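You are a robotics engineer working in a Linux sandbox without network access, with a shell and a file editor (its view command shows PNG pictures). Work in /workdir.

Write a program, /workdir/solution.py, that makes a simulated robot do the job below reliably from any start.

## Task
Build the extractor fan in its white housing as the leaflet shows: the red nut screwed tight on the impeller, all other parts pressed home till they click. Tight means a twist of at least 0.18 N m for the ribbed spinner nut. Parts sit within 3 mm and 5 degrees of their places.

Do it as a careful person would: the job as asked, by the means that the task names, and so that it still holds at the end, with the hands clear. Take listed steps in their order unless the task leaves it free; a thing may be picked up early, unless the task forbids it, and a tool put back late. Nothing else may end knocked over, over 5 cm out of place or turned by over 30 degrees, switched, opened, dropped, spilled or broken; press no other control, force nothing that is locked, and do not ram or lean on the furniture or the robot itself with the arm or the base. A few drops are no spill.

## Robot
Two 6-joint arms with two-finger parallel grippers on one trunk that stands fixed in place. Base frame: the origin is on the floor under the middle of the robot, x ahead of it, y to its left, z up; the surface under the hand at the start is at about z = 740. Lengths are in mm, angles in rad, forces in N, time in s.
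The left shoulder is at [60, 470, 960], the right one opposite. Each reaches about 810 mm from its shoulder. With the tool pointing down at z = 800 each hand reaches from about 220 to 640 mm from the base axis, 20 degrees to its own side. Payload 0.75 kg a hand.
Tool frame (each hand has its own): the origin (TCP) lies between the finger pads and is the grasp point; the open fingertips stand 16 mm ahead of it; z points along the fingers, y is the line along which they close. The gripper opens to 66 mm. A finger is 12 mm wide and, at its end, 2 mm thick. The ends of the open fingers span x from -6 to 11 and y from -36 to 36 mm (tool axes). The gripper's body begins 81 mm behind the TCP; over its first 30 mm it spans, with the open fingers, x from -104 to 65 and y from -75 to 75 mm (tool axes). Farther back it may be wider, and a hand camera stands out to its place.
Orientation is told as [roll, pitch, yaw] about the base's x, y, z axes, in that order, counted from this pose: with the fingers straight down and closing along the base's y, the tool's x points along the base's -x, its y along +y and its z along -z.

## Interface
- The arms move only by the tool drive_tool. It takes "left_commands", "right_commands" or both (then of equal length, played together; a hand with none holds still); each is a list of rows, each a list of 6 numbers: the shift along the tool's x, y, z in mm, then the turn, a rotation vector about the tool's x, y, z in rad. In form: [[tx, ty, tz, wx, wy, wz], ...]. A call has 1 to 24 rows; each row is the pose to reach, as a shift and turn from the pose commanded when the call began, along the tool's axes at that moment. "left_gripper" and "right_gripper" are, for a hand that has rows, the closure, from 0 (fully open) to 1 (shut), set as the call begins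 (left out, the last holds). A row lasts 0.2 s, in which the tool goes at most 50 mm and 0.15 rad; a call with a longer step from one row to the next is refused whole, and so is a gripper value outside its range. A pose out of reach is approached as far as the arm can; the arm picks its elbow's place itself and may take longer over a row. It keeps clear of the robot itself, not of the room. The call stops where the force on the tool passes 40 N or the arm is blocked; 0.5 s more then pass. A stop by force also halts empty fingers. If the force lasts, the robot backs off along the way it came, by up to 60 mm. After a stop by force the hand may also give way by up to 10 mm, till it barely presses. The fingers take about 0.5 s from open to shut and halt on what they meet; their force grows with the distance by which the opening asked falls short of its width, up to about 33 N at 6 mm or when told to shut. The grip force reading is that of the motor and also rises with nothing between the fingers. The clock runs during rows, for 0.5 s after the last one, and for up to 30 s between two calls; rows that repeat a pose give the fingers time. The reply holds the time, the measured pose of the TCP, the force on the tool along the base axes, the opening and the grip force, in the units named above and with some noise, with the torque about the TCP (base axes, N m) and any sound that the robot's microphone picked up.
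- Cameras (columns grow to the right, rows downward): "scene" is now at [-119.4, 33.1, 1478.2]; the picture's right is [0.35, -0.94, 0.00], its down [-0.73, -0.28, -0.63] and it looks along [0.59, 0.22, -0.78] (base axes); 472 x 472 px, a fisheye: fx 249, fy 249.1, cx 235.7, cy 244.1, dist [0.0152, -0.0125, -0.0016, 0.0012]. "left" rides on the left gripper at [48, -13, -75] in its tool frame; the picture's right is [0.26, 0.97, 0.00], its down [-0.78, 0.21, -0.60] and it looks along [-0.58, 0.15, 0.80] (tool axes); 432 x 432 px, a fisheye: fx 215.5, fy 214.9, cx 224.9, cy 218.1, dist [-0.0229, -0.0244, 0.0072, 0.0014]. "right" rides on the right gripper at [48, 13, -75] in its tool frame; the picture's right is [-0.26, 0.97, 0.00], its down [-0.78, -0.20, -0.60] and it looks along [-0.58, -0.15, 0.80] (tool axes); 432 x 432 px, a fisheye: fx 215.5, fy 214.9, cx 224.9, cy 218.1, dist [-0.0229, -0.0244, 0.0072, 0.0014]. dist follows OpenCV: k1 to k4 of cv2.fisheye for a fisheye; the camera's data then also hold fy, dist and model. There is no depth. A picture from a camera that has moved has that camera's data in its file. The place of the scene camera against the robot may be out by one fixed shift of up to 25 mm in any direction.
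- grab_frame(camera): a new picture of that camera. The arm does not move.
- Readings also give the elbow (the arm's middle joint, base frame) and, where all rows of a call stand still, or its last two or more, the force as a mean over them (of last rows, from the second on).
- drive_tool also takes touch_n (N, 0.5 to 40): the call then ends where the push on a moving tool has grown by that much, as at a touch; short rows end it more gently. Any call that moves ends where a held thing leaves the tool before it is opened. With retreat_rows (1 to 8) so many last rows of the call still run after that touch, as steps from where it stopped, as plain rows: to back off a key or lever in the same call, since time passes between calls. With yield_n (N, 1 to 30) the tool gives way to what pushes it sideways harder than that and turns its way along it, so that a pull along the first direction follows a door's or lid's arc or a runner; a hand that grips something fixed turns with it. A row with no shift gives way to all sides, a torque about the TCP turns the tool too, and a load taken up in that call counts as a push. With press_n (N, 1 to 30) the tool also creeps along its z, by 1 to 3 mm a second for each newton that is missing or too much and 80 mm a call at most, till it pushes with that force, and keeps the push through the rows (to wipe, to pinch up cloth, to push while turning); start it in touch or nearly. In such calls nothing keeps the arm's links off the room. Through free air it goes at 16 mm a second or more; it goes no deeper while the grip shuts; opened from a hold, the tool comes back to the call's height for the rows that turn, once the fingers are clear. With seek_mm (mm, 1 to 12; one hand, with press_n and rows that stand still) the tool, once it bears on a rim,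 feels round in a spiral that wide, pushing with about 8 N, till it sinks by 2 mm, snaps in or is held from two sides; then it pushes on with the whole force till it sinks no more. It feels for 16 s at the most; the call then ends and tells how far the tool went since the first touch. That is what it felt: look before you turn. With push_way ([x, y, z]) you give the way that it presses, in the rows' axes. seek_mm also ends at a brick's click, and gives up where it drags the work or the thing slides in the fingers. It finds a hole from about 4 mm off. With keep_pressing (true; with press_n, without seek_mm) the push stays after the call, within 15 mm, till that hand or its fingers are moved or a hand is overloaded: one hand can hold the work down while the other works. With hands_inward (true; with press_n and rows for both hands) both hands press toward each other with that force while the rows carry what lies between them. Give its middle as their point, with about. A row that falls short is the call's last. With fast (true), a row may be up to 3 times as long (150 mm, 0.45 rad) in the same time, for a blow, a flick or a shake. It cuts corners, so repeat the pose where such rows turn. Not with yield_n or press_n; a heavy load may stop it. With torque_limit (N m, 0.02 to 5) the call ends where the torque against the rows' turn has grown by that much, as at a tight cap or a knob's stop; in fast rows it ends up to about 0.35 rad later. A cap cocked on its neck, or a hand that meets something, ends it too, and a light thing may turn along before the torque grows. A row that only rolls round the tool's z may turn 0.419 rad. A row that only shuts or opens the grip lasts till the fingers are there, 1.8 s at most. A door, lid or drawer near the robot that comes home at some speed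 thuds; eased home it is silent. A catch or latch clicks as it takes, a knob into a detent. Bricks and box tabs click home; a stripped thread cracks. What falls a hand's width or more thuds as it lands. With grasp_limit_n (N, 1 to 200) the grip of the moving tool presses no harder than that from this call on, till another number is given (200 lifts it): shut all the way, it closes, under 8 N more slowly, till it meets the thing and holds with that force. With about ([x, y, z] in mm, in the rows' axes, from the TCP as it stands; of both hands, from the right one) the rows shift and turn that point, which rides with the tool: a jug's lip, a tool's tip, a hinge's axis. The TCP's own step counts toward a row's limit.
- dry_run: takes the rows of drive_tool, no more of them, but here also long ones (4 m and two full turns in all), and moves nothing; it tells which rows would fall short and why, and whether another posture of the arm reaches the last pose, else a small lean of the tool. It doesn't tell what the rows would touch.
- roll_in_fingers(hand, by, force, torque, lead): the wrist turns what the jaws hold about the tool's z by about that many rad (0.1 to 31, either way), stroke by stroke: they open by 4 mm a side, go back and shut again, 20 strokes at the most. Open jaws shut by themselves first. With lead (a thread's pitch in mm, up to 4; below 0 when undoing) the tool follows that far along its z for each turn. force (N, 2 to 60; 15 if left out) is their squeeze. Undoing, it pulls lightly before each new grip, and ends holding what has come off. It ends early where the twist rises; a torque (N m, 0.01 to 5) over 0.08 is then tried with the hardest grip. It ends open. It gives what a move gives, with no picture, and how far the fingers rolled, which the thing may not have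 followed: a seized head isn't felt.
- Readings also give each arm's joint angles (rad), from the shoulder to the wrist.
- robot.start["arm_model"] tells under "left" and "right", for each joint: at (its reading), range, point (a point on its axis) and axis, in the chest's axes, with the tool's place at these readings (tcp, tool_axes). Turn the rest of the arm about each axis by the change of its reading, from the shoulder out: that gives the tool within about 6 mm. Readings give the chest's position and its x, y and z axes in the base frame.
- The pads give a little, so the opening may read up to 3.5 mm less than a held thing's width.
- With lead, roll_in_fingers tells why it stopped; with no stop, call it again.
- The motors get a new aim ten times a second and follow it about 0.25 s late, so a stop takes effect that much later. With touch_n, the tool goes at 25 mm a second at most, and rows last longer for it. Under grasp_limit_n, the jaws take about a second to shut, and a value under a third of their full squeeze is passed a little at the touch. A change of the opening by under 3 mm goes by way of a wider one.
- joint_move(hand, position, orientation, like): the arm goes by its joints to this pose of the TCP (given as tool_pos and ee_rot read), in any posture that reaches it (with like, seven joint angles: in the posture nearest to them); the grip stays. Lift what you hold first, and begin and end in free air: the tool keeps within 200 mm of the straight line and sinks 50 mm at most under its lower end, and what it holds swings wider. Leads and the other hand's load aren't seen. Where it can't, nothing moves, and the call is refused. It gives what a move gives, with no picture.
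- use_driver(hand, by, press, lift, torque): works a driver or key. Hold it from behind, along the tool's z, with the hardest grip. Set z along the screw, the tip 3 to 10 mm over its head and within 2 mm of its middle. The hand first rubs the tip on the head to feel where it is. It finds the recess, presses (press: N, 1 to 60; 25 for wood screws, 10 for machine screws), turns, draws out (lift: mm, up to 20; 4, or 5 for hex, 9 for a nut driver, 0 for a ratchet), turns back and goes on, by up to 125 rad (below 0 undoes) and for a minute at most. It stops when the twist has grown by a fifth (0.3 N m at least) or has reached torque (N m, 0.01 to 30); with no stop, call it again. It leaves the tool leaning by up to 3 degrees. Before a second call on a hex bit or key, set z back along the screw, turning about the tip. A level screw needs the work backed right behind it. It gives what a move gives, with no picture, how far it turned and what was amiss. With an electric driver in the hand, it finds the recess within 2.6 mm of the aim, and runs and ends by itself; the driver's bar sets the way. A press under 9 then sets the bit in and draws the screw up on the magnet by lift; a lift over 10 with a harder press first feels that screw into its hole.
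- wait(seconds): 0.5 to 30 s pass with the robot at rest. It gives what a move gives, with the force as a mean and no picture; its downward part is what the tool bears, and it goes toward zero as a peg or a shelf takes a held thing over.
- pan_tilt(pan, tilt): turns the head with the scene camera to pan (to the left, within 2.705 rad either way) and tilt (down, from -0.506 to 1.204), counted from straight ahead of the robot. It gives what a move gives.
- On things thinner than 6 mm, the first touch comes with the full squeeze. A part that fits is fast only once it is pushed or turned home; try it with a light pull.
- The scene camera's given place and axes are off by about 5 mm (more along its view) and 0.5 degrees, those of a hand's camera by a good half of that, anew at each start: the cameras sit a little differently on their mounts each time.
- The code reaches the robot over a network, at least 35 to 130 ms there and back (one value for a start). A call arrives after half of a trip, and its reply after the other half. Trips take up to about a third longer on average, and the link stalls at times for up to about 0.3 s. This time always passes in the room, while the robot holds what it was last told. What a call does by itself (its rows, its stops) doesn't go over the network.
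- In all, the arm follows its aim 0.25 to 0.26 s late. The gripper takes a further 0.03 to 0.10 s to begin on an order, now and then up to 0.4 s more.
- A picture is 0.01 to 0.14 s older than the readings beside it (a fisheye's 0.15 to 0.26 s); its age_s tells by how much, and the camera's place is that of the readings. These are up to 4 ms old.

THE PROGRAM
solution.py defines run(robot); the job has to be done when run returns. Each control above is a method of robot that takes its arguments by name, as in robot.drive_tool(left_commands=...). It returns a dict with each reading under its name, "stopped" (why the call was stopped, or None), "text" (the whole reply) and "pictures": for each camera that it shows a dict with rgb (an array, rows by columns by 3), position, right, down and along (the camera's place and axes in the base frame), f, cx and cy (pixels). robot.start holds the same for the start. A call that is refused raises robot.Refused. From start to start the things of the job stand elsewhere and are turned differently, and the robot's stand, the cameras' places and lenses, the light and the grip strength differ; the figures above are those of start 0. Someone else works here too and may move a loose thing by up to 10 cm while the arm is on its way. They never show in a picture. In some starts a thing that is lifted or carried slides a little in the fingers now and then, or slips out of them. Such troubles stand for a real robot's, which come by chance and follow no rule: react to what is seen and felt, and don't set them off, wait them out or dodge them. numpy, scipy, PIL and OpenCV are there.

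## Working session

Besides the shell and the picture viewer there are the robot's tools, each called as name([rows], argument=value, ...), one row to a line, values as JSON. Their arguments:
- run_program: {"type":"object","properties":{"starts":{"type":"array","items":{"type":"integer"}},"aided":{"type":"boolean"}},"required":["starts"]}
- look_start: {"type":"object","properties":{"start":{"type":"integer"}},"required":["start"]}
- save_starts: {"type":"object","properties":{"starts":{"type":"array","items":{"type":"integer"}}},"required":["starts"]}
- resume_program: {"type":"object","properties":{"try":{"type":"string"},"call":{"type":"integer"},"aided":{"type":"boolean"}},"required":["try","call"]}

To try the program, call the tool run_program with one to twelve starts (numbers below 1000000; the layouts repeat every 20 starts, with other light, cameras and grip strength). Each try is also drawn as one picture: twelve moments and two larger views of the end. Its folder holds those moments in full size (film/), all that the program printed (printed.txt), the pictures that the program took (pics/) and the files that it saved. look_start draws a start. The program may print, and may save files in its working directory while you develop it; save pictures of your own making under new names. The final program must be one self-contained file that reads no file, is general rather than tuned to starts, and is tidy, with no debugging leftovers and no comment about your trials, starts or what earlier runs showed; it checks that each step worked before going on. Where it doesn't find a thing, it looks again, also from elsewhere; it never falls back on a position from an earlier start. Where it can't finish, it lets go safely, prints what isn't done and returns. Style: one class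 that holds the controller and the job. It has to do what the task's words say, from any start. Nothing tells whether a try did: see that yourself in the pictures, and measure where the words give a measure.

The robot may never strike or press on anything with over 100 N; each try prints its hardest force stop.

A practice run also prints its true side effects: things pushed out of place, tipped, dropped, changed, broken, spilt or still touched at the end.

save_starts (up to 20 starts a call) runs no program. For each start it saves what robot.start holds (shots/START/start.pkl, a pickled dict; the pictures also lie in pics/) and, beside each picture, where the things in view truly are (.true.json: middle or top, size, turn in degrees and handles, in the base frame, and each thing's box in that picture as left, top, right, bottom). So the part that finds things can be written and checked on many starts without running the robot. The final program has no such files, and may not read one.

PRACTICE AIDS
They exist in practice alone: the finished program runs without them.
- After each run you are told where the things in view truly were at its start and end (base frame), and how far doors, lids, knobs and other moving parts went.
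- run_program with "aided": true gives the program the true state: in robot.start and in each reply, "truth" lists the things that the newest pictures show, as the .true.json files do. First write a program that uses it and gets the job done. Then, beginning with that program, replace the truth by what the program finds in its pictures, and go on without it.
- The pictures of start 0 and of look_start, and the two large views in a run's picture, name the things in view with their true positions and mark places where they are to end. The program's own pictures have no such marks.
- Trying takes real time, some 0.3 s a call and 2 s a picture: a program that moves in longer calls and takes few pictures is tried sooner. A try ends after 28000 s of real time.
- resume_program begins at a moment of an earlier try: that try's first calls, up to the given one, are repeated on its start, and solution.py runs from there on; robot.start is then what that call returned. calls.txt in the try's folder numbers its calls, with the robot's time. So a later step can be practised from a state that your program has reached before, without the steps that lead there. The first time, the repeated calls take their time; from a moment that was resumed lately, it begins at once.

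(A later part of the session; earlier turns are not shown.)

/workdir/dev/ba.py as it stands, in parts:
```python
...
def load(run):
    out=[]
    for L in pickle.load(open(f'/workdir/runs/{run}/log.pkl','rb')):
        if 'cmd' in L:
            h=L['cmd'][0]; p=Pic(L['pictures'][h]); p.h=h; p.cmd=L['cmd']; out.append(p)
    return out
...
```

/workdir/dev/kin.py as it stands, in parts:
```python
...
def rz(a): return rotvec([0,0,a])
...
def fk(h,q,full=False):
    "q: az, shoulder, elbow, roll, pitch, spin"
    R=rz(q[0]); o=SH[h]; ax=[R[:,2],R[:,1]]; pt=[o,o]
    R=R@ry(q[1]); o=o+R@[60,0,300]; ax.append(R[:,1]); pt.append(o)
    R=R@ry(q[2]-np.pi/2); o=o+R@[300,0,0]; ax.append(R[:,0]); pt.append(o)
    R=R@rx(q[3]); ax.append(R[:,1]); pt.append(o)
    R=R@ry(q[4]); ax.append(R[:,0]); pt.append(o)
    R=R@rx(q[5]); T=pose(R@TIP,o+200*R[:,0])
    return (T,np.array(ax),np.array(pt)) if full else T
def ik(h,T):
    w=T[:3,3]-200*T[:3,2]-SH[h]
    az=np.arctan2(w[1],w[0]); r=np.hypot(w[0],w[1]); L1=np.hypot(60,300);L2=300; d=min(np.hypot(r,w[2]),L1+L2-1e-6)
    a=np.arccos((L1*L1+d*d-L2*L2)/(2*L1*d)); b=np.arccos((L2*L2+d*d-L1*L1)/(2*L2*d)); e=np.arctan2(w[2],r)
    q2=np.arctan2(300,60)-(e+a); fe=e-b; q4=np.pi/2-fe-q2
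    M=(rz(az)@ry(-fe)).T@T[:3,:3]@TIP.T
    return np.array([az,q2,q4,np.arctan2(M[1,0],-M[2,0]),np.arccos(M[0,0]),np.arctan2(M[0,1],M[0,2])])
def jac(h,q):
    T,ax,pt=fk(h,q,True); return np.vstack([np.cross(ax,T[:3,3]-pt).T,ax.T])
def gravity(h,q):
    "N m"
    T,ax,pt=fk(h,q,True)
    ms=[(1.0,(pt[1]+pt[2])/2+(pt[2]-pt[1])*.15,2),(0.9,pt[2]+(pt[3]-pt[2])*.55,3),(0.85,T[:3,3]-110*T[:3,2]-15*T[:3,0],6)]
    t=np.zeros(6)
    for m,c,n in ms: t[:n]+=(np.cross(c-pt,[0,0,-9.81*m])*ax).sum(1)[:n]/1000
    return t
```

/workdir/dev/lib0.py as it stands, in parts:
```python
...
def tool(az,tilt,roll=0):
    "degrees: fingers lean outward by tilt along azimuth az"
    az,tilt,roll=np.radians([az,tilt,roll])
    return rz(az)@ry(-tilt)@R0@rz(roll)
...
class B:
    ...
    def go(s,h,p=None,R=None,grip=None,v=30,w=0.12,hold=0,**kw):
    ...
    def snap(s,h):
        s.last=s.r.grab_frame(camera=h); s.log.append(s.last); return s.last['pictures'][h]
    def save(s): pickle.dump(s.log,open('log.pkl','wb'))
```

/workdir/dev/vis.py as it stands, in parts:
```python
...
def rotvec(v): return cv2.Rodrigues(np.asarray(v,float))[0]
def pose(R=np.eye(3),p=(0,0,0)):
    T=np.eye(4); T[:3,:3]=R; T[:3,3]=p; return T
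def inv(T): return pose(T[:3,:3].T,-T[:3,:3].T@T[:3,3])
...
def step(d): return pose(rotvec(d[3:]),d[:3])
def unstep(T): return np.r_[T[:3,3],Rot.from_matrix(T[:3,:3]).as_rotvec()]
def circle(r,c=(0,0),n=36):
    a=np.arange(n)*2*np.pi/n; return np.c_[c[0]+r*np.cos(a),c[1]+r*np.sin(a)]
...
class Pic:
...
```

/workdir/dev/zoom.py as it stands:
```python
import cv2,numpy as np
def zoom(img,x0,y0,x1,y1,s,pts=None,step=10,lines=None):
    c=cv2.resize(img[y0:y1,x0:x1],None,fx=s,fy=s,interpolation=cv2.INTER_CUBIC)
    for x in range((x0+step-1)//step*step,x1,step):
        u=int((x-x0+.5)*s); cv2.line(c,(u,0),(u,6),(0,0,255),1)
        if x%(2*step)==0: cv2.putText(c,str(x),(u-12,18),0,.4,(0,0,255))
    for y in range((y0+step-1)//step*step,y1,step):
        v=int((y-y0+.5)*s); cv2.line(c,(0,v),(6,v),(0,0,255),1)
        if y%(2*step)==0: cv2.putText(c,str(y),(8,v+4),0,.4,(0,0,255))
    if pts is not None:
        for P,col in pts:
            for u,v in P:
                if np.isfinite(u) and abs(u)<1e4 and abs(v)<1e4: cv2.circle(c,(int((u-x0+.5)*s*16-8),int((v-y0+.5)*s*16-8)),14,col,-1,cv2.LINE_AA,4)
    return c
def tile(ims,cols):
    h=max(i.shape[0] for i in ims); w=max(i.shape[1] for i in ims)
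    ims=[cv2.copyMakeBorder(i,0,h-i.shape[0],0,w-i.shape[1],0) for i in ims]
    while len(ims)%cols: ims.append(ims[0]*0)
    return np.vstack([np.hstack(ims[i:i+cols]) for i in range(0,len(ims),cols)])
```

```bash
cd /workdir; cat > dev/cal.py <<'E'
from kin import *; from ba import MOUNT
import pickle,sys
np.set_printoptions(precision=2,suppress=True,linewidth=200)
P,D=pickle.load(open('dev/ba1.pkl','rb'))
def adj(T):
    R=T[:3,:3]; p=T[:3,3]; S=np.array([[0,-p[2],p[1]],[p[2],0,-p[0]],[-p[1],p[0],0]])
    return np.block([[R,S@R],[np.zeros((3,3)),R]])
for run,V in D.items():
    qs=[ik(h,told@inv(MOUNT[h])) for h,told,T,H,c in V]
    G=[gravity(v[0],q) for v,q in zip(V,qs)]
    NP=30
    def model(x,i):
        h=V[i][0]; y=x[5:][(0 if h=='left' else NP):][:NP]
        dq=y[:6]+y[6:12]*(G[i]-[0,9.5,4.08,0,.26,0])+y[18:24]*np.tanh(G[i]/[1,1,1,.02,.02,.002])*[0,0,0,1,0,1]+y[24:30]*np.sign(qs[i]-qs[i-1])
        return inv(pose(rz(x[3]),x[:3]+[575,0,805]))@fk(h,qs[i]+dq)@MOUNT[h]@step(y[12:18])
    pri=np.r_[[1e3]*3,1,1,np.tile([.1]*6+[.03]*5+[.3]+[3]*3+[.01]*3+[.02]*12,2)]
    def err(x):
        out=[]
        for i,v in enumerate(V):
            T=v[2].copy(); T[:3,3]*=1+x[4]; out.append(unstep(inv(T)@model(x,i)))
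        return np.array(out)
    Ls=np.array([np.linalg.cholesky(np.linalg.inv(np.linalg.inv(v[3])*1+np.diag([.2**2]*3+[.0005**2]*3))).T for v in V])
    x=np.zeros(len(pri)); w=np.ones(len(V))
    for it in range(6):
        e=err(x); J=np.stack([(err(x+d)-e)/d.sum() for d in np.diag(np.minimum(pri,1)*1e-3)],-1)
        r=np.einsum('nij,nj->ni',Ls,e); 
        if it>1: w=1/np.sqrt(1+(r*r).sum(1)/6)
        A=(np.einsum('nij,njk->nik',Ls,J)*w[:,None,None]).reshape(-1,len(x)); x=x-np.linalg.solve(A.T@A+np.diag(pri**-2.),A.T@(r*w[:,None]).ravel()+x/pri**2)
    e=err(x)
    print(run,'H',x[:3]+[575,0,805],np.degrees(x[3]),'scale',1+x[4],'med',np.median(abs(e[:,:3]),0),np.degrees(np.median(abs(e[:,3:]),0)))
    print('  chi',(r*r).sum(1).round(0).astype(int))
    for k in (5,5+NP):
        y=x[k:k+NP]; print('  off',np.degrees(y[:6]),'comp deg/Nm',np.degrees(y[6:12]),'\n    mount',y[12:15],np.degrees(y[15:18]),'glash',np.degrees(y[18:24]),'lash',np.degrees(y[24:]))
E
time python3 dev/cal.py
```

```text
004_start0 H [573.95   0.94 804.86] 0.1472391591698075 scale 0.9820883200423052 med [0.88 0.97 0.72] [0.23 0.2  0.13]
  chi [   7    5   14   12    7    3    2    3    3    1   13   48    3 4335    1    1   11    2    3    4    7    2    5   18    3   12    2   12    3    5    4   10    3    5    2    4    3    2   44
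    2   10    1    7    4    1    3    7    4    3    1    3    5]
  off [ 0.81 -0.08 -0.3  -2.32  2.44  4.92] comp deg/Nm [ 0.    0.04 -0.22 -0.24  0.36 -1.93] 
    mount [ 1.21 -1.09  0.26] [ 0.03 -0.14 -0.09] glash [0.   0.   0.   0.06 0.   0.06] lash [ 0.01 -0.01 -0.    0.01 -0.   -0.01]
  off [-0.03  0.2  -0.09  0.08  2.29 -1.86] comp deg/Nm [ 0.    0.01 -0.02 -0.17 -0.23  2.62] 
    mount [-0.16 -0.66  3.43] [ 0.42 -0.2  -0.17] glash [ 0.    0.    0.   -0.03  0.   -0.01] lash [-0.02 -0.01  0.01 -0.03 -0.02 -0.05]
004_start1 H [573.16   0.95 806.04] -0.019996468402147492 scale 0.9806738779012892 med [0.84 0.61 0.5 ] [0.12 0.21 0.14]
  chi [   14     3    22    12     9     2     7     2     7     6     1    22     5 10165    12     3    33     5     5    30     9     8     2  3320     2    15     1     2     2     3     1     7    16
     1     6     3     1     4    38    17     8     2     3     2     2     3     1     4     1     1     1     4]
  off [-0.88  0.55 -0.85  3.44  2.91  0.11] comp deg/Nm [ 0.   -0.   -0.21 -0.32  0.17  0.27] 
    mount [-2.06 -0.58  1.45] [-0.01 -0.24 -0.1 ] glash [0.   0.   0.   0.03 0.   0.09] lash [-0.01  0.01  0.03 -0.02  0.03 -0.04]
  off [-1.81 -0.48  0.61  5.29  1.41 -0.03] comp deg/Nm [ 0.    0.03  0.02 -0.19 -0.12  3.17] 
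    mount [-0.6   1.9  -1.91] [0.11 0.11 0.11] glash [ 0.    0.    0.   -0.02  0.    0.04] lash [-0.01 -0.02  0.   -0.01  0.01 -0.04]
004_start2 H [579.57   3.08 805.34] 0.5071210739793154 scale 0.9795310132802924 med [0.96 0.75 0.42] [0.17 0.2  0.14]
  chi [ 1  7  5 10  2  2  3 13  3  3  5  4  7 18  8 14  7  5  1  4  1  6  1  8  1  0  5  2  4  5  1  5  3 11  7  2  2 24  1  6  1  7  5  2  2  1  2  4  2  1  1  7]
  off [ 1.57  0.02 -0.11 -2.7   2.02 -1.62] comp deg/Nm [ 0.    0.05 -0.19 -0.23  0.21  3.43] 
    mount [ 1.13 -0.66  0.89] [-0.1   0.21  0.09] glash [0.   0.   0.   0.01 0.   0.01] lash [-0.01 -0.01 -0.   -0.02 -0.01 -0.05]
  off [-0.69 -0.09  0.06  2.61 -0.56  1.76] comp deg/Nm [ 0.    0.03 -0.04  0.1   0.06 -0.76] 
    mount [-3.96  1.86  1.1 ] [0.57 0.05 0.22] glash [ 0.    0.    0.   -0.01  0.    0.09] lash [-0.01 -0.02 -0.02 -0.01 -0.02 -0.08]
real	0m10.966s
user	0m11.698s
sys	0m0.182s
```

```bash
cd /workdir; sed -i 's/^        print(h,.go.*$/        s.last["cmd"]=(h,)+s.cmd[h]; s.log.append(s.last)/' dev/lib0.py; sed -i "s/s.last=s.r.grab_frame(camera=h); s.log.append(s.last); return s.last\['pictures'\]\[h\]/r=s.r.grab_frame(camera=h); s.log.append(r); return r['pictures'][h]/" dev/lib0.py; cat > dev/e3.py <<'E'

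def run(robot):
    b=B(robot); h='left'
    b.go('right',[300,-400,1000],tool(0,0),hold=2)
    R=tool(-42,38); p=np.array([575,0,900.])
    b.go(h,p+[0,0,30],R,hold=2); b.go(h,p,R,hold=2); b.snap(h)
    for i in range(4): b.go(h,hold=4); b.snap(h)
    rad=rz(np.radians(-42))@[1,0,0]; tan=rz(np.radians(-42))@[0,1,0]
    for d,n in (([0,0,-1],8),([0,0,3],12),([0,0,-3],12),(tan,8),(-tan,12),(-rad,8),(rad,12)):
        for i in range(n):
            p=p+d; b.go(h,p,R)
            if i%4==0: b.snap(h)
    for i in range(3): b.go(h,hold=20)
    R=tool(-42,30); p=np.array([520,52,860.])
    b.go(h,p,R,grip=1,hold=2)
    for i in range(22):
        p=p+[0,0,-6]; r=b.go(h,p,R,hold=2)
        if r['stopped']: break
        if i%3==0: b.snap(h)
    for i in range(3): b.go(h,hold=10)
    print(b.last['text'])
    b.go(h,[520,52,860],R,hold=2)
    b.save()
E
cat dev/lib0.py dev/e3.py > solution.py
```

```text
(no output)
```

run_program(starts=[0])

```text
start 0: the program ran to its end; ended at 115 s after 127 calls; force stops 1, the hardest at 42 N; side effects: none; picture: runs/005_start0/film.png
truly, at the start (base frame, mm): fan impeller middle [629.0, 205.0, 753.0], turned -88.0 degrees; fan motor middle [433.0, 157.0, 776.0], turned -91.0 degrees; ribbed spinner nut middle [580.0, -434.0, 748.0], turned -77.0 degrees; capacitor middle [575.0, -363.0, 752.0], turned -86.0 degrees; timer module middle [680.0, -317.0, 752.0], turned -70.0 degrees; switch module middle [716.0, -268.0, 752.0], turned -90.0 degrees; fan cover middle [512.0, -214.0, 761.0], turned -115.0 degrees; grille slat middle [502.0, 326.0, 760.0], turned -85.0 degrees; grille slat middle [530.0, 329.0, 760.0], turned -85.0 degrees; grille slat middle [558.0, 331.0, 760.0], turned -85.0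 degrees; grille slat middle [586.0, 333.0, 760.0], turned -85.0 degrees; grille slat middle [614.0, 336.0, 760.0], turned -85.0 degrees
truly, at the end (base frame, mm): fan impeller middle [629.0, 205.0, 753.0], turned -88.0 degrees; fan motor middle [433.0, 157.0, 776.0], turned -91.0 degrees; ribbed spinner nut middle [580.0, -434.0, 748.0], turned -77.0 degrees; capacitor middle [575.0, -363.0, 752.0], turned -86.0 degrees; timer module middle [680.0, -317.0, 752.0], turned -70.0 degrees; switch module middle [716.0, -268.0, 752.0], turned -90.0 degrees; fan cover middle [512.0, -214.0, 761.0], turned -115.0 degrees; grille slat middle [502.0, 326.0, 760.0], turned -85.0 degrees; grille slat middle [530.0, 329.0, 760.0], turned -85.0 degrees; grille slat middle [558.0, 331.0, 760.0], turned -85.0 degrees; grille slat middle [586.0, 333.0, 760.0], turned -85.0 degrees; grille slat middle [614.0, 336.0, 760.0], turned -85.0 degrees; slat stand middle [558.0, 331.0, 748.0], turned -85.0 degrees; leaflet middle [835.0, 65.0, 873.0], turned -82.0 degrees
STOP time: 105.6
left_tool_pos: [527.4, 44.9, 826.1]
left_ee_rot: [-0.007, -0.573, -0.744]
left_force: [-12.6, 10.9, 13.4]
left_moment: [0.02, 0.03, -0.06]
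left_grip_width: 3.2
left_finger_force: 10.8
left_joint angles: [0.733, 0.792, 0.0, 1.243, 0.024, 0.534, -0.031]
left_elbow: [250.3, 299.0, 1127.9]
right_tool_pos: [301.0, -400.6, 1001.3]
right_ee_rot: [0.011, 0.002, 0.0]
right_force: [1.6, 0.6, -0.4]
right_moment: [0.0, -0.03, 0.01]
right_grip_width: 66.0
right_finger_force: 0.0
right_joint angles: [0.272, -0.337, 0.0, 2.114, 0.01, 1.365, 0.271]
right_elbow: [18.9, -482.1, 1263.1]
left joints allow a turn about the tool's z of: [2.967, -2.967]
chest position: [-0.3, 0.2, 960.1]
chest axes: [[1.0, 0.0, 0.0005], [0.0, 1.0, -0.0001], [-0.0005, 0.0001, 1.0]]
head pan, tilt: [0.361, 0.894]
stops so far: 1, the hardest at 42 N
stopped in row 2 (left hand): the force on the tool passed its limit at 42 N (the readings are from after the stop); the commanded pose is now the measured one
time: 114.0
left_tool_pos: [527.2, 45.1, 826.4]
left_ee_rot: [-0.009, -0.574, -0.726]
left_force: [5.4, -3.0, 1.4]
left_mean force: [4.65, -3.64, 0.9]
left_moment: [0.08, 0.12, -0.01]
left_grip_width: 0.0
left_finger_force: 0.1
left_joint angles: [0.737, 0.791, 0.0, 1.244, 0.007, 0.534, 0.002]
left_elbow: [249.1, 299.1, 1129.0]
right_tool_pos: [301.0, -400.6, 1001.4]
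right_ee_rot: [0.011, 0.002, 0.0]
right_force: [0.8, -0.3, -0.3]
right_mean force: [0.42, 0.23, -0.08]
right_moment: [0.01, 0.01, -0.03]
right_grip_width: 66.0
right_finger_force: 0.1
right_joint angles: [0.272, -0.337, 0.0, 2.114, 0.01, 1.365, 0.271]
right_elbow: [18.9, -482.1, 1263.1]
left joints allow a turn about the tool's z of: [2.967, -2.967]
chest position: [-0.2, -0.1, 960.0]
chest axes: [[1.0, 0.0, 0.0], [0.0, 1.0, 0.0], [0.0, 0.0, 1.0]]
head pan, tilt: [0.361, 0.894]
stops so far: 1, the hardest at 42 N
```

```bash
cd /workdir; cat > dev/t2.py <<'E'
from kin import *; from ba import MOUNT
import pickle,sys
np.set_printoptions(precision=1,suppress=True,linewidth=200)
R0=np.diag([-1.,1,-1])
log=pickle.load(open('runs/005_start0/log.pkl','rb'))
A=rz(np.radians(-42)).T
for L in log[1:]:
    if 'cmd' in L:
        h,p,R=L['cmd']; T=pose(Rot.from_euler('xyz',L['left_ee_rot']).as_matrix()@R0,L['left_tool_pos'])
        qc=ik(h,pose(R,p)); j=np.array(L['left_joint angles'])[[0,1,3,4,5,6]]*[-1,1,1,-1,1,-1]
        print('%.1f'%L['time'],A@(p-[575,0,0]),A@(T[:3,3]-p),'dq',(1000*(ik(h,T)-qc)).round().astype(int),'F',A@L['left_force'],'fk',fk(h,j)[:3,3]-T[:3,3])
    else:
        p=Pic(L['pictures']['left']); print('      cam',(inv(T)@p.told)[:3,3])
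E
python3 dev/t2.py | awk 'NR<30 || NR%2==0' | cut -c1-150
```

```text
6.4 [  0.   0. 930.] [-2.6 -1.5 -0.1] dq [-1 -5  4 -5 13 -3] F [-19.5  -0.5  -1. ] fk [ 0.5 -0.1 -1. ]
7.6 [  0.   0. 900.] [ 0.7 -1.1  6. ] dq [ -1  -2 -15  -4  14  -5] F [ 4.2 -0.1  4.1] fk [ 0.3 -0.4 -1.1]
      cam [ 49.2 -12.2 -74.8]
9.3 [  0.   0. 900.] [ 0.7 -1.2  5.4] dq [ -1  -2 -14  -4  13  -5] F [1.6 0.2 3.6] fk [ 0.2 -0.  -1.3]
      cam [ 49.3 -12.1 -74.8]
11.0 [  0.   0. 900.] [ 0.3 -1.2  4.4] dq [-1 -3 -9 -2 10 -6] F [1.1 0.3 3.5] fk [ 0.5 -0.3 -0.3]
      cam [ 49.  -12.  -74.7]
12.7 [  0.   0. 900.] [ 0.1 -1.2  3.8] dq [ -1  -1 -10  -5  12  -3] F [-0.3  0.1  3. ] fk [ 0.2 -0.1 -1.3]
      cam [ 49.2 -12.1 -74.7]
14.4 [  0.   0. 900.] [-0.1 -1.3  3.3] dq [-1 -2 -6 -5  9 -3] F [-1.8 -0.4  2.2] fk [ 0.5 -0.3 -0.6]
      cam [ 49.1 -12.1 -74.7]
15.3 [  0.   0. 899.] [-0.1 -1.3  4. ] dq [-1 -3 -8 -5 11 -3] F [1.6 0.3 3.8] fk [ 0.5 -0.3 -0.3]
      cam [ 49.1 -12.2 -74.4]
16.2 [  0.   0. 898.] [ 0.4 -1.3  5. ] dq [ -1  -3 -11  -4  12  -5] F [5.5 0.1 3.4] fk [ 0.5 -0.2 -1.7]
16.9 [  0.   0. 897.] [ 0.4 -1.5  4.4] dq [ -2  -1 -12  -2  12  -7] F [-2.1 -0.1  3.3] fk [ 0.6 -0.  -0.1]
17.8 [  0.   0. 896.] [ 1.1 -1.5  5.5] dq [ -2  -1 -15  -2  12  -7] F [ 6.2 -0.7  3.7] fk [ 0.6 -0.1 -0.9]
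18.6 [  0.   0. 895.] [ 0.8 -1.5  3.8] dq [ -1   1 -15  -4  13  -5] F [-4.8 -0.8  1.9] fk [ 0.4  0.1 -1.2]
      cam [ 49.  -11.9 -75. ]
19.5 [  0.   0. 894.] [ 1.2 -1.5  4.8] dq [ -1   2 -20  -4  16  -5] F [3.8 0.4 3.3] fk [ 0.3  0.2 -0.9]
20.3 [  0.   0. 893.] [ 1.1 -1.4  4.8] dq [ -1   2 -19  -4  15  -5] F [-1.3  0.3  3.4] fk [ 0.4 -0.1 -1.1]
21.1 [  0.   0. 892.] [ 1.6 -1.4  5.9] dq [ -1   2 -22  -4  16  -5] F [ 3.1 -0.7  2.4] fk [ 0.4 -0.1 -0.8]
21.9 [  0.   0. 895.] [ 1.5 -1.4  2.6] dq [ -1   4 -15  -4   7  -5] F [-9.3  0.6  0.1] fk [ 0.5 -0.2 -0.5]
      cam [ 49.3 -11.9 -75. ]
22.7 [  0.   0. 898.] [ 0.2 -1.6 -1.2] dq [-2  5 -7 -4  5 -6] F [-14.7   1.3  -1.1] fk [ 0.8 -0.1 -0.6]
23.5 [  0.   0. 901.] [-0.4 -1.4 -3.8] dq [-1  9 -8 -4  8 -5] F [-20.    0.4  -1.8] fk [ 0.3 -0.2 -0.8]
24.3 [  0.   0. 904.] [-1.  -1.4 -7.1] dq [-1 10  0 -4  2 -6] F [-17.5  -0.   -2.6] fk [ 0.3 -0.  -1.1]
25.1 [  0.   0. 907.] [-0.5 -1.5 -6.7] dq [-1 12 -6 -4  6 -6] F [-13.6  -0.7  -1.9] fk [ 0.3  0.  -1.1]
      cam [ 48.9 -12.1 -75.3]
26.0 [  0.   0. 910.] [-0.9 -1.5 -8.2] dq [-1 13 -4 -5  6 -4] F [-16.4  -1.1  -2.9] fk [ 0.6 -0.2 -0.8]
26.8 [  0.   0. 913.] [ -1.1  -1.5 -10.2] dq [-1 15 -2 -5  4 -4] F [-15.8   0.   -3.1] fk [ 0.3  0.1 -1.4]
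28.4 [  0.   0. 919.] [ -1.4  -1.3 -12.5] dq [-1 17  0 -4  4 -5] F [-14.2  -0.3  -3.4] fk [ 0.3 -0.3 -0.1]
29.3 [  0.   0. 922.] [ -1.7  -1.5 -14.8] dq [-1 17  7 -6 -2 -3] F [-7.8  0.3 -2.5] fk [ 0.5 -0.1 -0.2]
31.1 [  0.   0. 928.] [ -1.4  -1.6 -13.2] dq [-1 19 -1 -6  6 -3] F [-14.4  -0.2  -4. ] fk [ 0.7 -0.2 -0.9]
      cam [ 49.1 -12.1 -74.8]
33.6 [  0.   0. 919.] [-0.5 -1.4 -7.3] dq [ -1  16 -13  -4  13  -6] F [14.   0.3  2.2] fk [ 0.4 -0.2 -0.7]
35.2 [  0.   0. 913.] [ 0.2 -1.4 -2.9] dq [ -1  13 -19  -4  16  -6] F [-2.9  0.2  1.8] fk [ 0.5 -0.3 -0.1]
36.0 [  0.   0. 910.] [ 0.6 -1.3 -2.6] dq [ -1  13 -20  -4  15  -5] F [10.3  0.1  2.6] fk [ 0.2 -0.2  0.4]
37.6 [  0.   0. 904.] [ 1.2 -1.2  0.8] dq [ -1  12 -28  -4  21  -5] F [ 9.2 -0.3  3.7] fk [ 0.  -0.2 -1.1]
      cam [ 49.1 -12.  -74.8]
40.1 [  0.   0. 895.] [ 1.6 -1.1  5. ] dq [ -1   4 -25  -3  18  -6] F [6.5 0.1 3.2] fk [ 0.3 -0.5 -0.4]
41.7 [  0.   1. 892.] [ 0.7 -2.1  2.4] dq [ -2   4 -17  -3  15  -7] F [ 1.4 -0.8  2.9] fk [ 0.3 -0.4 -0.6]
42.6 [  0.   2. 892.] [ 0.7 -3.2  2.1] dq [ -4   4 -15  -3  12  -6] F [-6.8  0.1  2.3] fk [ 0.3 -0.3 -0.9]
44.2 [  0.   4. 892.] [ 0.5 -3.2  1.7] dq [ -4   3 -12  -3  10  -6] F [1.2 0.4 1.6] fk [ 0.6 -0.3 -0.5]
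      cam [ 49.1 -11.9 -74.7]
46.7 [  0.   7. 892.] [ 0.7 -2.4  1.3] dq [ -3   5 -15  -3  12  -4] F [ 2.3 -1.3  3. ] fk [ 0.6  0.2 -0.8]
48.3 [  0.   7. 892.] [ 0.6 -1.4  0.8] dq [ -1   6 -16  -4  13  -2] F [5.3 0.1 2.8] fk [ 0.3 -0.3 -0.3]
49.2 [  0.   6. 892.] [ 0.4 -0.4  0.4] dq [  1   5 -12  -7  11   1] F [-3.3 -0.   1.4] fk [ 0.3 -0.  -0.7]
50.8 [  0.   4. 892.] [0.2 0.4 0. ] dq [ 2  4 -9 -9  8  2] F [5.6 1.8 2.9] fk [ 1.   0.5 -0.3]
      cam [ 49.1 -11.9 -74.9]
53.4 [  0.   1. 892.] [ 0.4  1.1 -0.5] dq [  3   7 -14  -8  12   1] F [-11.2   0.4   0.1] fk [-0.1 -0.5  0.2]
55.0 [ -0.  -1. 892.] [ 0.4  0.8 -0.6] dq [  3   7 -14  -7  12   0] F [-11.2   0.3  -0.2] fk [ 0.3  0.1 -1.1]
55.9 [ -0.  -2. 892.] [ 0.6  0.8 -0.1] dq [  3   6 -13  -7  10   0] F [-10.8   0.5   0.3] fk [ 0.3 -0.2 -0.8]
57.5 [ -0.  -4. 892.] [ 0.7  0.3 -0.1] dq [  2   7 -14  -7  10  -1] F [-15.6   1.4  -0.6] fk [ 0.  -0.9  0.1]
      cam [ 49.  -11.8 -74.6]
59.9 [ -3.  -4. 892.] [  0.3   0.1 -10.7] dq [  2  27 -23  -8  16   1] F [14.6 -0.1  2.5] fk [ 0.3 -0.4 -0.1]
61.5 [ -5.  -4. 892.] [ -0.4  -0.3 -17.5] dq [  1  38 -26  -9  18   2] F [19.   0.3  1. ] fk [ 0.3  0.1 -0.8]
62.4 [ -6.  -4. 892.] [ -0.6  -0.5 -21.1] dq [  1  44 -28  -7  19  -2] F [21.5  0.6 -1.3] fk [ 0.3  0.3 -0.7]
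64.0 [ -8.  -4. 892.] [ -1.9  -0.5 -25.9] dq [  0  47 -20  -5  15  -2] F [23.2  0.4 -1.6] fk [-0.1 -0.7 -0.8]
      cam [ 49. -12. -75.]
66.5 [ -5.  -4. 892.] [ -2.5  -0.6 -18.6] dq [ 1 28 -3 -8  7  1] F [-8.7  0.7 -3.3] fk [ 0.  -0.6  0.2]
68.1 [ -3.  -4. 892.] [ -1.4  -0.7 -10.2] dq [ 1 15 -1 -8  3  0] F [-14.6   0.8  -1.5] fk [-0.3 -0.8 -0.5]
69.0 [ -2.  -4. 892.] [-1.7 -0.8 -8. ] dq [ 0 10  1 -6  5 -2] F [-15.9  -0.3  -2. ] fk [ 0.1 -0.9 -0.2]
70.6 [ -0.  -4. 892.] [-0.  -0.9  0.4] dq [ 0  1 -5 -7  6 -1] F [-21.7  -0.3  -1.8] fk [-0.2 -0.6  0. ]
      cam [ 48.9 -12.1 -74.8]
73.2 [  3.  -4. 892.] [-0.3 -1.   0. ] dq [ 0  1 -3 -7  5 -1] F [-21.8   0.4  -1.6] fk [-0.4 -0.4 -0.8]
78.8 [  4.  -4. 892.] [ 0.2 -1.1  1.2] dq [ 0  2 -7 -6  7 -1] F [-14.4   0.9   0. ] fk [ 0.  -0.6 -0.8]
88.4 [  4.  -4. 892.] [ 0.5 -1.1  0.4] dq [  0   4 -10  -6   7  -1] F [-8.  -0.4  0.1] fk [ 0.1 -0.7 -0.2]
91.2 [-75.7   1.8 854. ] [ -1.8  -1.7 -15. ] dq [ -1  30 -12  -8  11   1] F [13.1 -0.  -1.1] fk [ 0.2 -0.3 -0.7]
92.5 [-75.7   1.8 848. ] [-1.2 -1.7 -9.6] dq [-1 20 -9 -9  9  3] F [12.  -0.9  0.1] fk [ 0.1 -0.3 -1.1]
94.8 [-75.7   1.8 836. ] [ 0.1 -1.3  1.1] dq [ 0  1 -8 -9 13  5] F [ 2.6 -0.1  3.2] fk [-0.1 -0.7 -1. ]
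96.1 [-75.7   1.8 830. ] [ 1.9 -1.4  6.9] dq [-1 -7 -9 -8 10  3] F [ 3.8 -0.3  3.7] fk [-0.  -0.5 -0.6]
98.5 [-75.7   1.8 818. ] [ 2.5 -1.3  8. ] dq [ -1  -9 -10  -7  10   1] F [0.5 0.2 7.2] fk [ 1.   0.  -0.9]
99.8 [-75.7   1.8 812. ] [ 3.6 -1.1 14. ] dq [  0 -18 -13  -8  17   2] F [-2.4  0.8 13.7] fk [ 0.5  0.2 -0.9]
102.2 [-75.7   1.8 800. ] [ 5.5 -1.4 26. ] dq [ -1 -38 -12  -7  23   1] F [-14.    0.6  23.8] fk [ 0.7  0.5 -1.1]
103.5 [-75.7   1.8 794. ] [ 7.1 -1.3 31.9] dq [  0 -48 -11 -10  20   2] F [-15.9   0.1  27.1] fk [ 1.   0.1 -0.7]
105.6 [-65.4   1.5 826.1] [0. 0. 0.] dq [0 0 0 0 0 0] F [-16.7  -0.3  13.4] fk [ 0.9  0.2 -0.5]
111.2 [-65.4   1.5 826.1] [-0.2  0.1  0.3] dq [ -3  -1   0  18   1 -33] F [6.2 0.5 1.7] fk [ 0.3 -0.5 -0.5]
115.4 [-75.7   1.8 860. ] [ -6.    1.  -19.3] dq [ -2  23  15  17  -5 -36] F [-0.8  0.4 -5.1] fk [ 0.7  0.6 -1.4]
```

```bash
cd /workdir; cat > dev/t3.py <<'E'
from kin import *; from ba import MOUNT
import pickle,sys
np.set_printoptions(precision=2,suppress=True,linewidth=200)
R0=np.diag([-1.,1,-1])
for s in range(3):
  st=pickle.load(open(f'shots/{s}/start.pkl','rb'))
  for h in ('left','right'):
    m=st['arm_model'][h]; P=np.array(m['point']); sg=[-1 if h=='left' else 1,1,1,-1,1,-1]
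    print(h,np.linalg.norm(P[3]-P[1]),np.linalg.norm(P[5]-P[3]),np.linalg.norm(m['tcp']-P[5]),fk(h,np.array(m['at'])[[0,1,3,4,5,6]]*sg)[:3,3]-m['tcp']-[0,0,960],np.array(st[h+'_tool_pos'])-m['tcp']-[0,0,960])
log=pickle.load(open('runs/005_start0/log.pkl','rb'))
D=[];Tq=[];E=[]
for L in log[1:-7]:
    if 'cmd' in L:
        h,p,R=L['cmd']; T=pose(Rot.from_euler('xyz',L['left_ee_rot']).as_matrix()@R0,L['left_tool_pos'])
        qc=ik(h,pose(R,p)); j=np.array(L['left_joint angles'])[[0,1,3,4,5,6]]*[-1,1,1,-1,1,-1]
        tau=jac(h,j).T@np.r_[np.array(L['left_force'])/1000,L['left_moment']]
        D.append(qc-j); Tq.append(tau); E.append(unstep(inv(T)@fk(h,j)))
D=np.array(D);Tq=np.array(Tq);E=np.array(E)
print(E.mean(0)*[1,1,1,1e3,1e3,1e3],E.std(0)*[1,1,1,1e3,1e3,1e3])
for i in range(6):
    c=np.polyfit(D[:,i],Tq[:,i],1); print(i,c,np.std(Tq[:,i]-np.polyval(c,D[:,i])),D[:,i].min()*1e3,D[:,i].max()*1e3,Tq[:,i].min(),Tq[:,i].max())
for k in list(range(0,28))+list(range(58,76))+list(range(len(D)-10,len(D))): print(k,(D[k]*1e3).round(0),Tq[k])
E
python3 dev/t3.py
```

```text
left 305.81944019306553 300.0232324337567 199.714646433355 [ 0.13 -0.36 -0.39] [-0.2  0.2  0.1]
right 305.8265194517964 299.9523462151947 199.71467146907358 [ 0.24  0.29 -0.38] [ 0.2  0.1 -0.1]
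left 305.8274023039793 300.01563292601935 199.71374514539554 [ 0.21 -0.32 -0.39] [ 0.  -0.1  0.1]
right 305.8747782998788 299.93582646959663 199.80813296760468 [ 0.06  0.51 -0.31] [-0.1  0.1 -0. ]
left 305.7991007181021 300.010799805607 199.72315839681687 [ 0.17 -0.33 -0.47] [ 0.  -0.1  0. ]
right 305.8667356872924 299.99743332235363 199.7085125877212 [ 0.7  -0.08 -0.32] [ 0.  -0.1  0. ]
[ 0.04 -0.02  0.73 -0.08  0.62  0.64] [0.36 0.37 0.32 0.71 0.94 0.92]
0 [-124.26    0.15] 0.3440956633984262 -3.2154857873185616 4.526435131939843 -0.91449999973459 1.282945337738157
1 [-93.6   -1.79] 2.266020096583012 -51.21474419337635 35.29601437951524 -12.220045575084626 3.3095911793108588
2 [-233.93    3.78] 2.075192904202635 -6.767563706236546 32.51224405383557 -4.264067825585184 4.725135328435818
3 [ 7.88 -0.03] 0.07206894141929426 2.114611348736217 8.798609407595796 -0.1571982200019959 0.23232737429319256
4 [227.31   3.23] 1.4020841101752088 -23.85175784805216 1.067401190905204 -3.2385483187681894 3.5105297210130333
5 [ 2.05 -0.  ] 0.02501611375975171 -4.064266143312262 7.3782576467953565 -0.06655640269735152 0.056808539109089194
0 [  1.   1.  -0.   5. -13.   3.] [-0.4   1.59  3.96 -0.04  3.51  0.01]
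1 [  1.  -1.  18.   4. -13.   5.] [-0.05 -2.78 -2.19  0.   -0.85 -0.01]
2 [  1.  -1.  16.   4. -13.   5.] [ 0.19 -2.3  -1.52  0.06 -0.39 -0.01]
3 [  1.  -1.  16.   4. -13.   5.] [ 0.17 -2.23 -1.41  0.03 -0.33  0.02]
4 [  1.  -2.  14.   4. -13.   5.] [ 0.03 -1.82 -0.94 -0.   -0.06  0.01]
5 [  1.  -2.  14.   4. -12.   5.] [-0.28 -1.25 -0.41 -0.07  0.2  -0.01]
6 [  1.  -2.  16.   4. -15.   5.] [ 0.2  -2.44 -1.6   0.1  -0.42  0.04]
7 [  1.  -3.  16.   4. -13.   5.] [ 0.08 -2.38 -2.15  0.07 -0.96  0.03]
8 [  1.  -2.  18.   4. -16.   5.] [-0.07 -1.9  -0.71  0.04  0.21  0.03]
9 [  1.  -3.  20.   4. -14.   5.] [-0.49 -2.62 -2.4  -0.12 -1.1  -0.01]
10 [  1.  -6.  20.   4. -16.   5.] [-0.56 -0.83  0.31 -0.1   0.72 -0.01]
11 [  1.  -5.  22.   4. -17.   4.] [ 0.32 -2.24 -1.82  0.1  -0.7   0.03]
12 [  1.  -6.  24.   4. -18.   4.] [ 0.24 -1.97 -0.86  0.1   0.11  0.03]
13 [  1.  -5.  26.   4. -17.   4.] [-0.48 -1.53 -1.26 -0.08 -0.44  0.  ]
14 [ 1. -8. 20.  4. -9.  5.] [0.36 0.28 1.51 0.11 1.22 0.04]
15 [  1. -10.  14.   4.  -8.   5.] [ 0.82  1.41  3.01  0.13  2.17 -0.03]
16 [  1. -12.  12.   5.  -9.   5.] [0.15 2.26 4.34 0.02 3.13 0.01]
17 [  1. -14.   5.   5.  -6.   5.] [-0.09  2.66  4.19 -0.02  2.83 -0.01]
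18 [  1. -16.  10.   5.  -8.   3.] [-0.57  1.83  3.06 -0.1   2.08  0.01]
19 [  1. -18.  10.   5.  -8.   3.] [-0.81  2.7   4.01 -0.15  2.68  0.  ]
20 [  1. -19.   6.   5.  -7.   3.] [-0.07  2.79  3.96  0.04  2.61  0.04]
21 [  1. -21.   1.   5.  -2.   3.] [-0.28  2.95  3.75 -0.02  2.34  0.03]
22 [  1. -20.   4.   5.  -5.   3.] [-0.33  2.88  3.78 -0.07  2.44  0.02]
23 [  1. -21.  -1.   5.  -1.   3.] [ 0.19  1.89  2.21  0.01  1.29 -0.02]
24 [  1. -22.  -7.   5.   1.   3.] [-0.03  2.74  3.07 -0.    1.77  0.  ]
25 [  1. -23.   6.   5.  -6.   3.] [-0.24  3.19  3.94 -0.04  2.52  0.04]
26 [  1. -22.  16.   5. -16.   3.] [-0.26  0.14  0.14 -0.04  0.18  0.02]
27 [  1. -21.  20.   5. -17.   3.] [-0.22 -1.31 -2.19 -0.09 -1.55 -0.02]
58 [ -1. -18.  28.   6. -17.  -1.] [-0.03 -2.25 -2.87  0.02 -1.68  0.03]
59 [ -1. -24.  31.   7. -19.  -1.] [ 0.26 -2.   -2.74  0.01 -1.64 -0.03]
60 [ -1. -29.  28.   7. -17.  -1.] [ 0.11 -2.55 -3.71  0.03 -2.3  -0.01]
61 [ -1. -35.  33.   7. -20.   1.] [ 0.17 -1.36 -3.27 -0.   -2.35 -0.01]
62 [ -1. -40.  29.   7. -20.   1.] [ 0.39 -2.01 -4.14  0.05 -2.86 -0.04]
63 [ -1. -46.  30.   7. -20.   1.] [ 0.62 -0.72 -3.8   0.08 -3.01 -0.02]
64 [  1. -51.  28.   5. -16.   1.] [-0.16 -0.47 -3.84 -0.04 -3.09  0.  ]
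65 [  1. -49.  22.   5. -14.   1.] [ 0.51 -0.75 -4.18  0.08 -3.24 -0.02]
66 [  1. -42.  10.   5.  -9.   1.] [ 0.11  1.68 -0.73  0.01 -1.2  -0.01]
67 [  1. -37.   5.   5.  -6.   1.] [-0.26  3.31  2.87 -0.08  1.22 -0.03]
68 [  1. -29.   7.   5.  -8.   1.] [ 0.38  2.79  3.    0.06  1.55 -0.01]
69 [  1. -24.   7.   7.  -8.   1.] [ 0.83  2.86  3.47  0.17  1.93 -0.02]
70 [  1. -18.   7.   7.  -7.   1.] [0.39 1.93 3.41 0.07 2.26 0.02]
71 [  1. -13.   3.   7.  -5.   1.] [-0.35  2.32  3.82 -0.12  2.49 -0.04]
72 [  1.  -6.  11.   6. -10.   1.] [ 0.18  1.6   4.07 -0.01  3.03 -0.02]
73 [ 1. -3.  8.  6. -8.  2.] [-0.42  2.42  4.73 -0.06  3.34  0.02]
74 [ 1. -4. 11.  6. -7.  2.] [0.53 1.77 4.34 0.1  3.3  0.  ]
75 [  1.  -7.  14.   6. -12.   2.] [ 0.31  2.1   4.17  0.03  3.06 -0.04]
82 [  2. -32.  14.   7. -11.  -3.] [-0.01 -0.63 -3.2   0.03 -1.92  0.04]
83 [  2. -23.  13.   8. -12.  -3.] [-0.5  -1.22 -3.3  -0.09 -1.8  -0.  ]
84 [  2. -14.   8.   8.  -8.  -3.] [ 0.32 -0.69 -2.19  0.09 -1.16  0.03]
85 [  2.  -5.  12.   8. -14.  -4.] [-0.06 -2.01 -1.67  0.02 -0.47  0.04]
86 [  2.   5.  11.   7. -10.  -2.] [-0.22 -2.45 -2.19  0.   -0.7   0.04]
87 [  2.   5.  14.   8. -14.  -4.] [ 0.16 -2.93 -2.36  0.05 -0.72  0.02]
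88 [ -0.   4.  16.   8. -13.  -4.] [ 0.12 -4.2  -2.45  0.05 -0.45  0.02]
89 [ -0.  15.  16.   8. -18.  -4.] [ 0.46 -7.62 -3.72  0.04 -0.36 -0.02]
90 [ -0.  25.  15.   7. -20.  -2.] [  0.66 -10.45  -4.26   0.08  -0.04  -0.04]
91 [ -0.  35.  15.   7. -24.  -2.] [  0.3  -12.22  -3.79   0.12   0.72   0.05]
```

```bash
cd /workdir; sed -i 's/R@\[60,0,300\]/R@[59.55,0,300]/; s/o+200\*R/o+199.74*R/; s/-200\*T\[:3,2\]-SH/-199.74*T[:3,2]-SH/; s/np.hypot(60,300)/np.hypot(59.55,300)/; s/np.arctan2(300,60)/np.arctan2(300,59.55)/' dev/kin.py; cat > dev/t4.py <<'E'
from kin import *; from ba import MOUNT
from zoom import *
import pickle,sys
np.set_printoptions(precision=1,suppress=True,linewidth=200)
P,D=pickle.load(open('dev/ba1.pkl','rb'))
ims=[np.full((330,460,3),255,np.uint8) for j in range(6)]
for ri,(run,V) in enumerate(D.items()):
    for i in range(1,len(V)):
        h,told,T,H,c=V[i]
        if V[i-1][0]!=h: continue
        q=ik(h,told@inv(MOUNT[h])); B=pose(c[2],c[1]); A=pose(V[i-1][4][2],V[i-1][4][1]); qc=ik(h,B)
        path=np.array([ik(h,pose(A[:3,:3]@rotvec(unstep(inv(A)@B)[3:]*t),A[:3,3]+(B-A)[:3,3]*t)) for t in np.linspace(0,1,30)])
        for j in range(6):
            s=np.sign(path[-1,j]-path[-2,j]); tr=(s*(path[-1,j]-path[:,j])).max()*s
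            x=230+np.sign(tr)*np.sqrt(abs(tr))*220; y=165-(qc-q)[j]*3000
            cv2.circle(ims[j],(int(x),int(y)),3,[(255,0,0),(0,160,0),(0,0,255)][ri],-1 if h=='left' else 1)
for j,im in enumerate(ims):
    for k in range(-50,51,10): cv2.line(im,(0,165-3*k),(460,165-3*k),(200,200,200) if k else (0,0,0),1); cv2.putText(im,str(k),(0,165-3*k),0,.4,(0,0,0))
    cv2.line(im,(230,0),(230,330),(0,0,0),1); cv2.putText(im,'j%d'%j,(400,20),0,.6,(0,0,0))
cv2.imwrite('v/a.png',tile(ims,3))
E
rm -f v/*; python3 dev/t4.py
```

```text
(no output)
```

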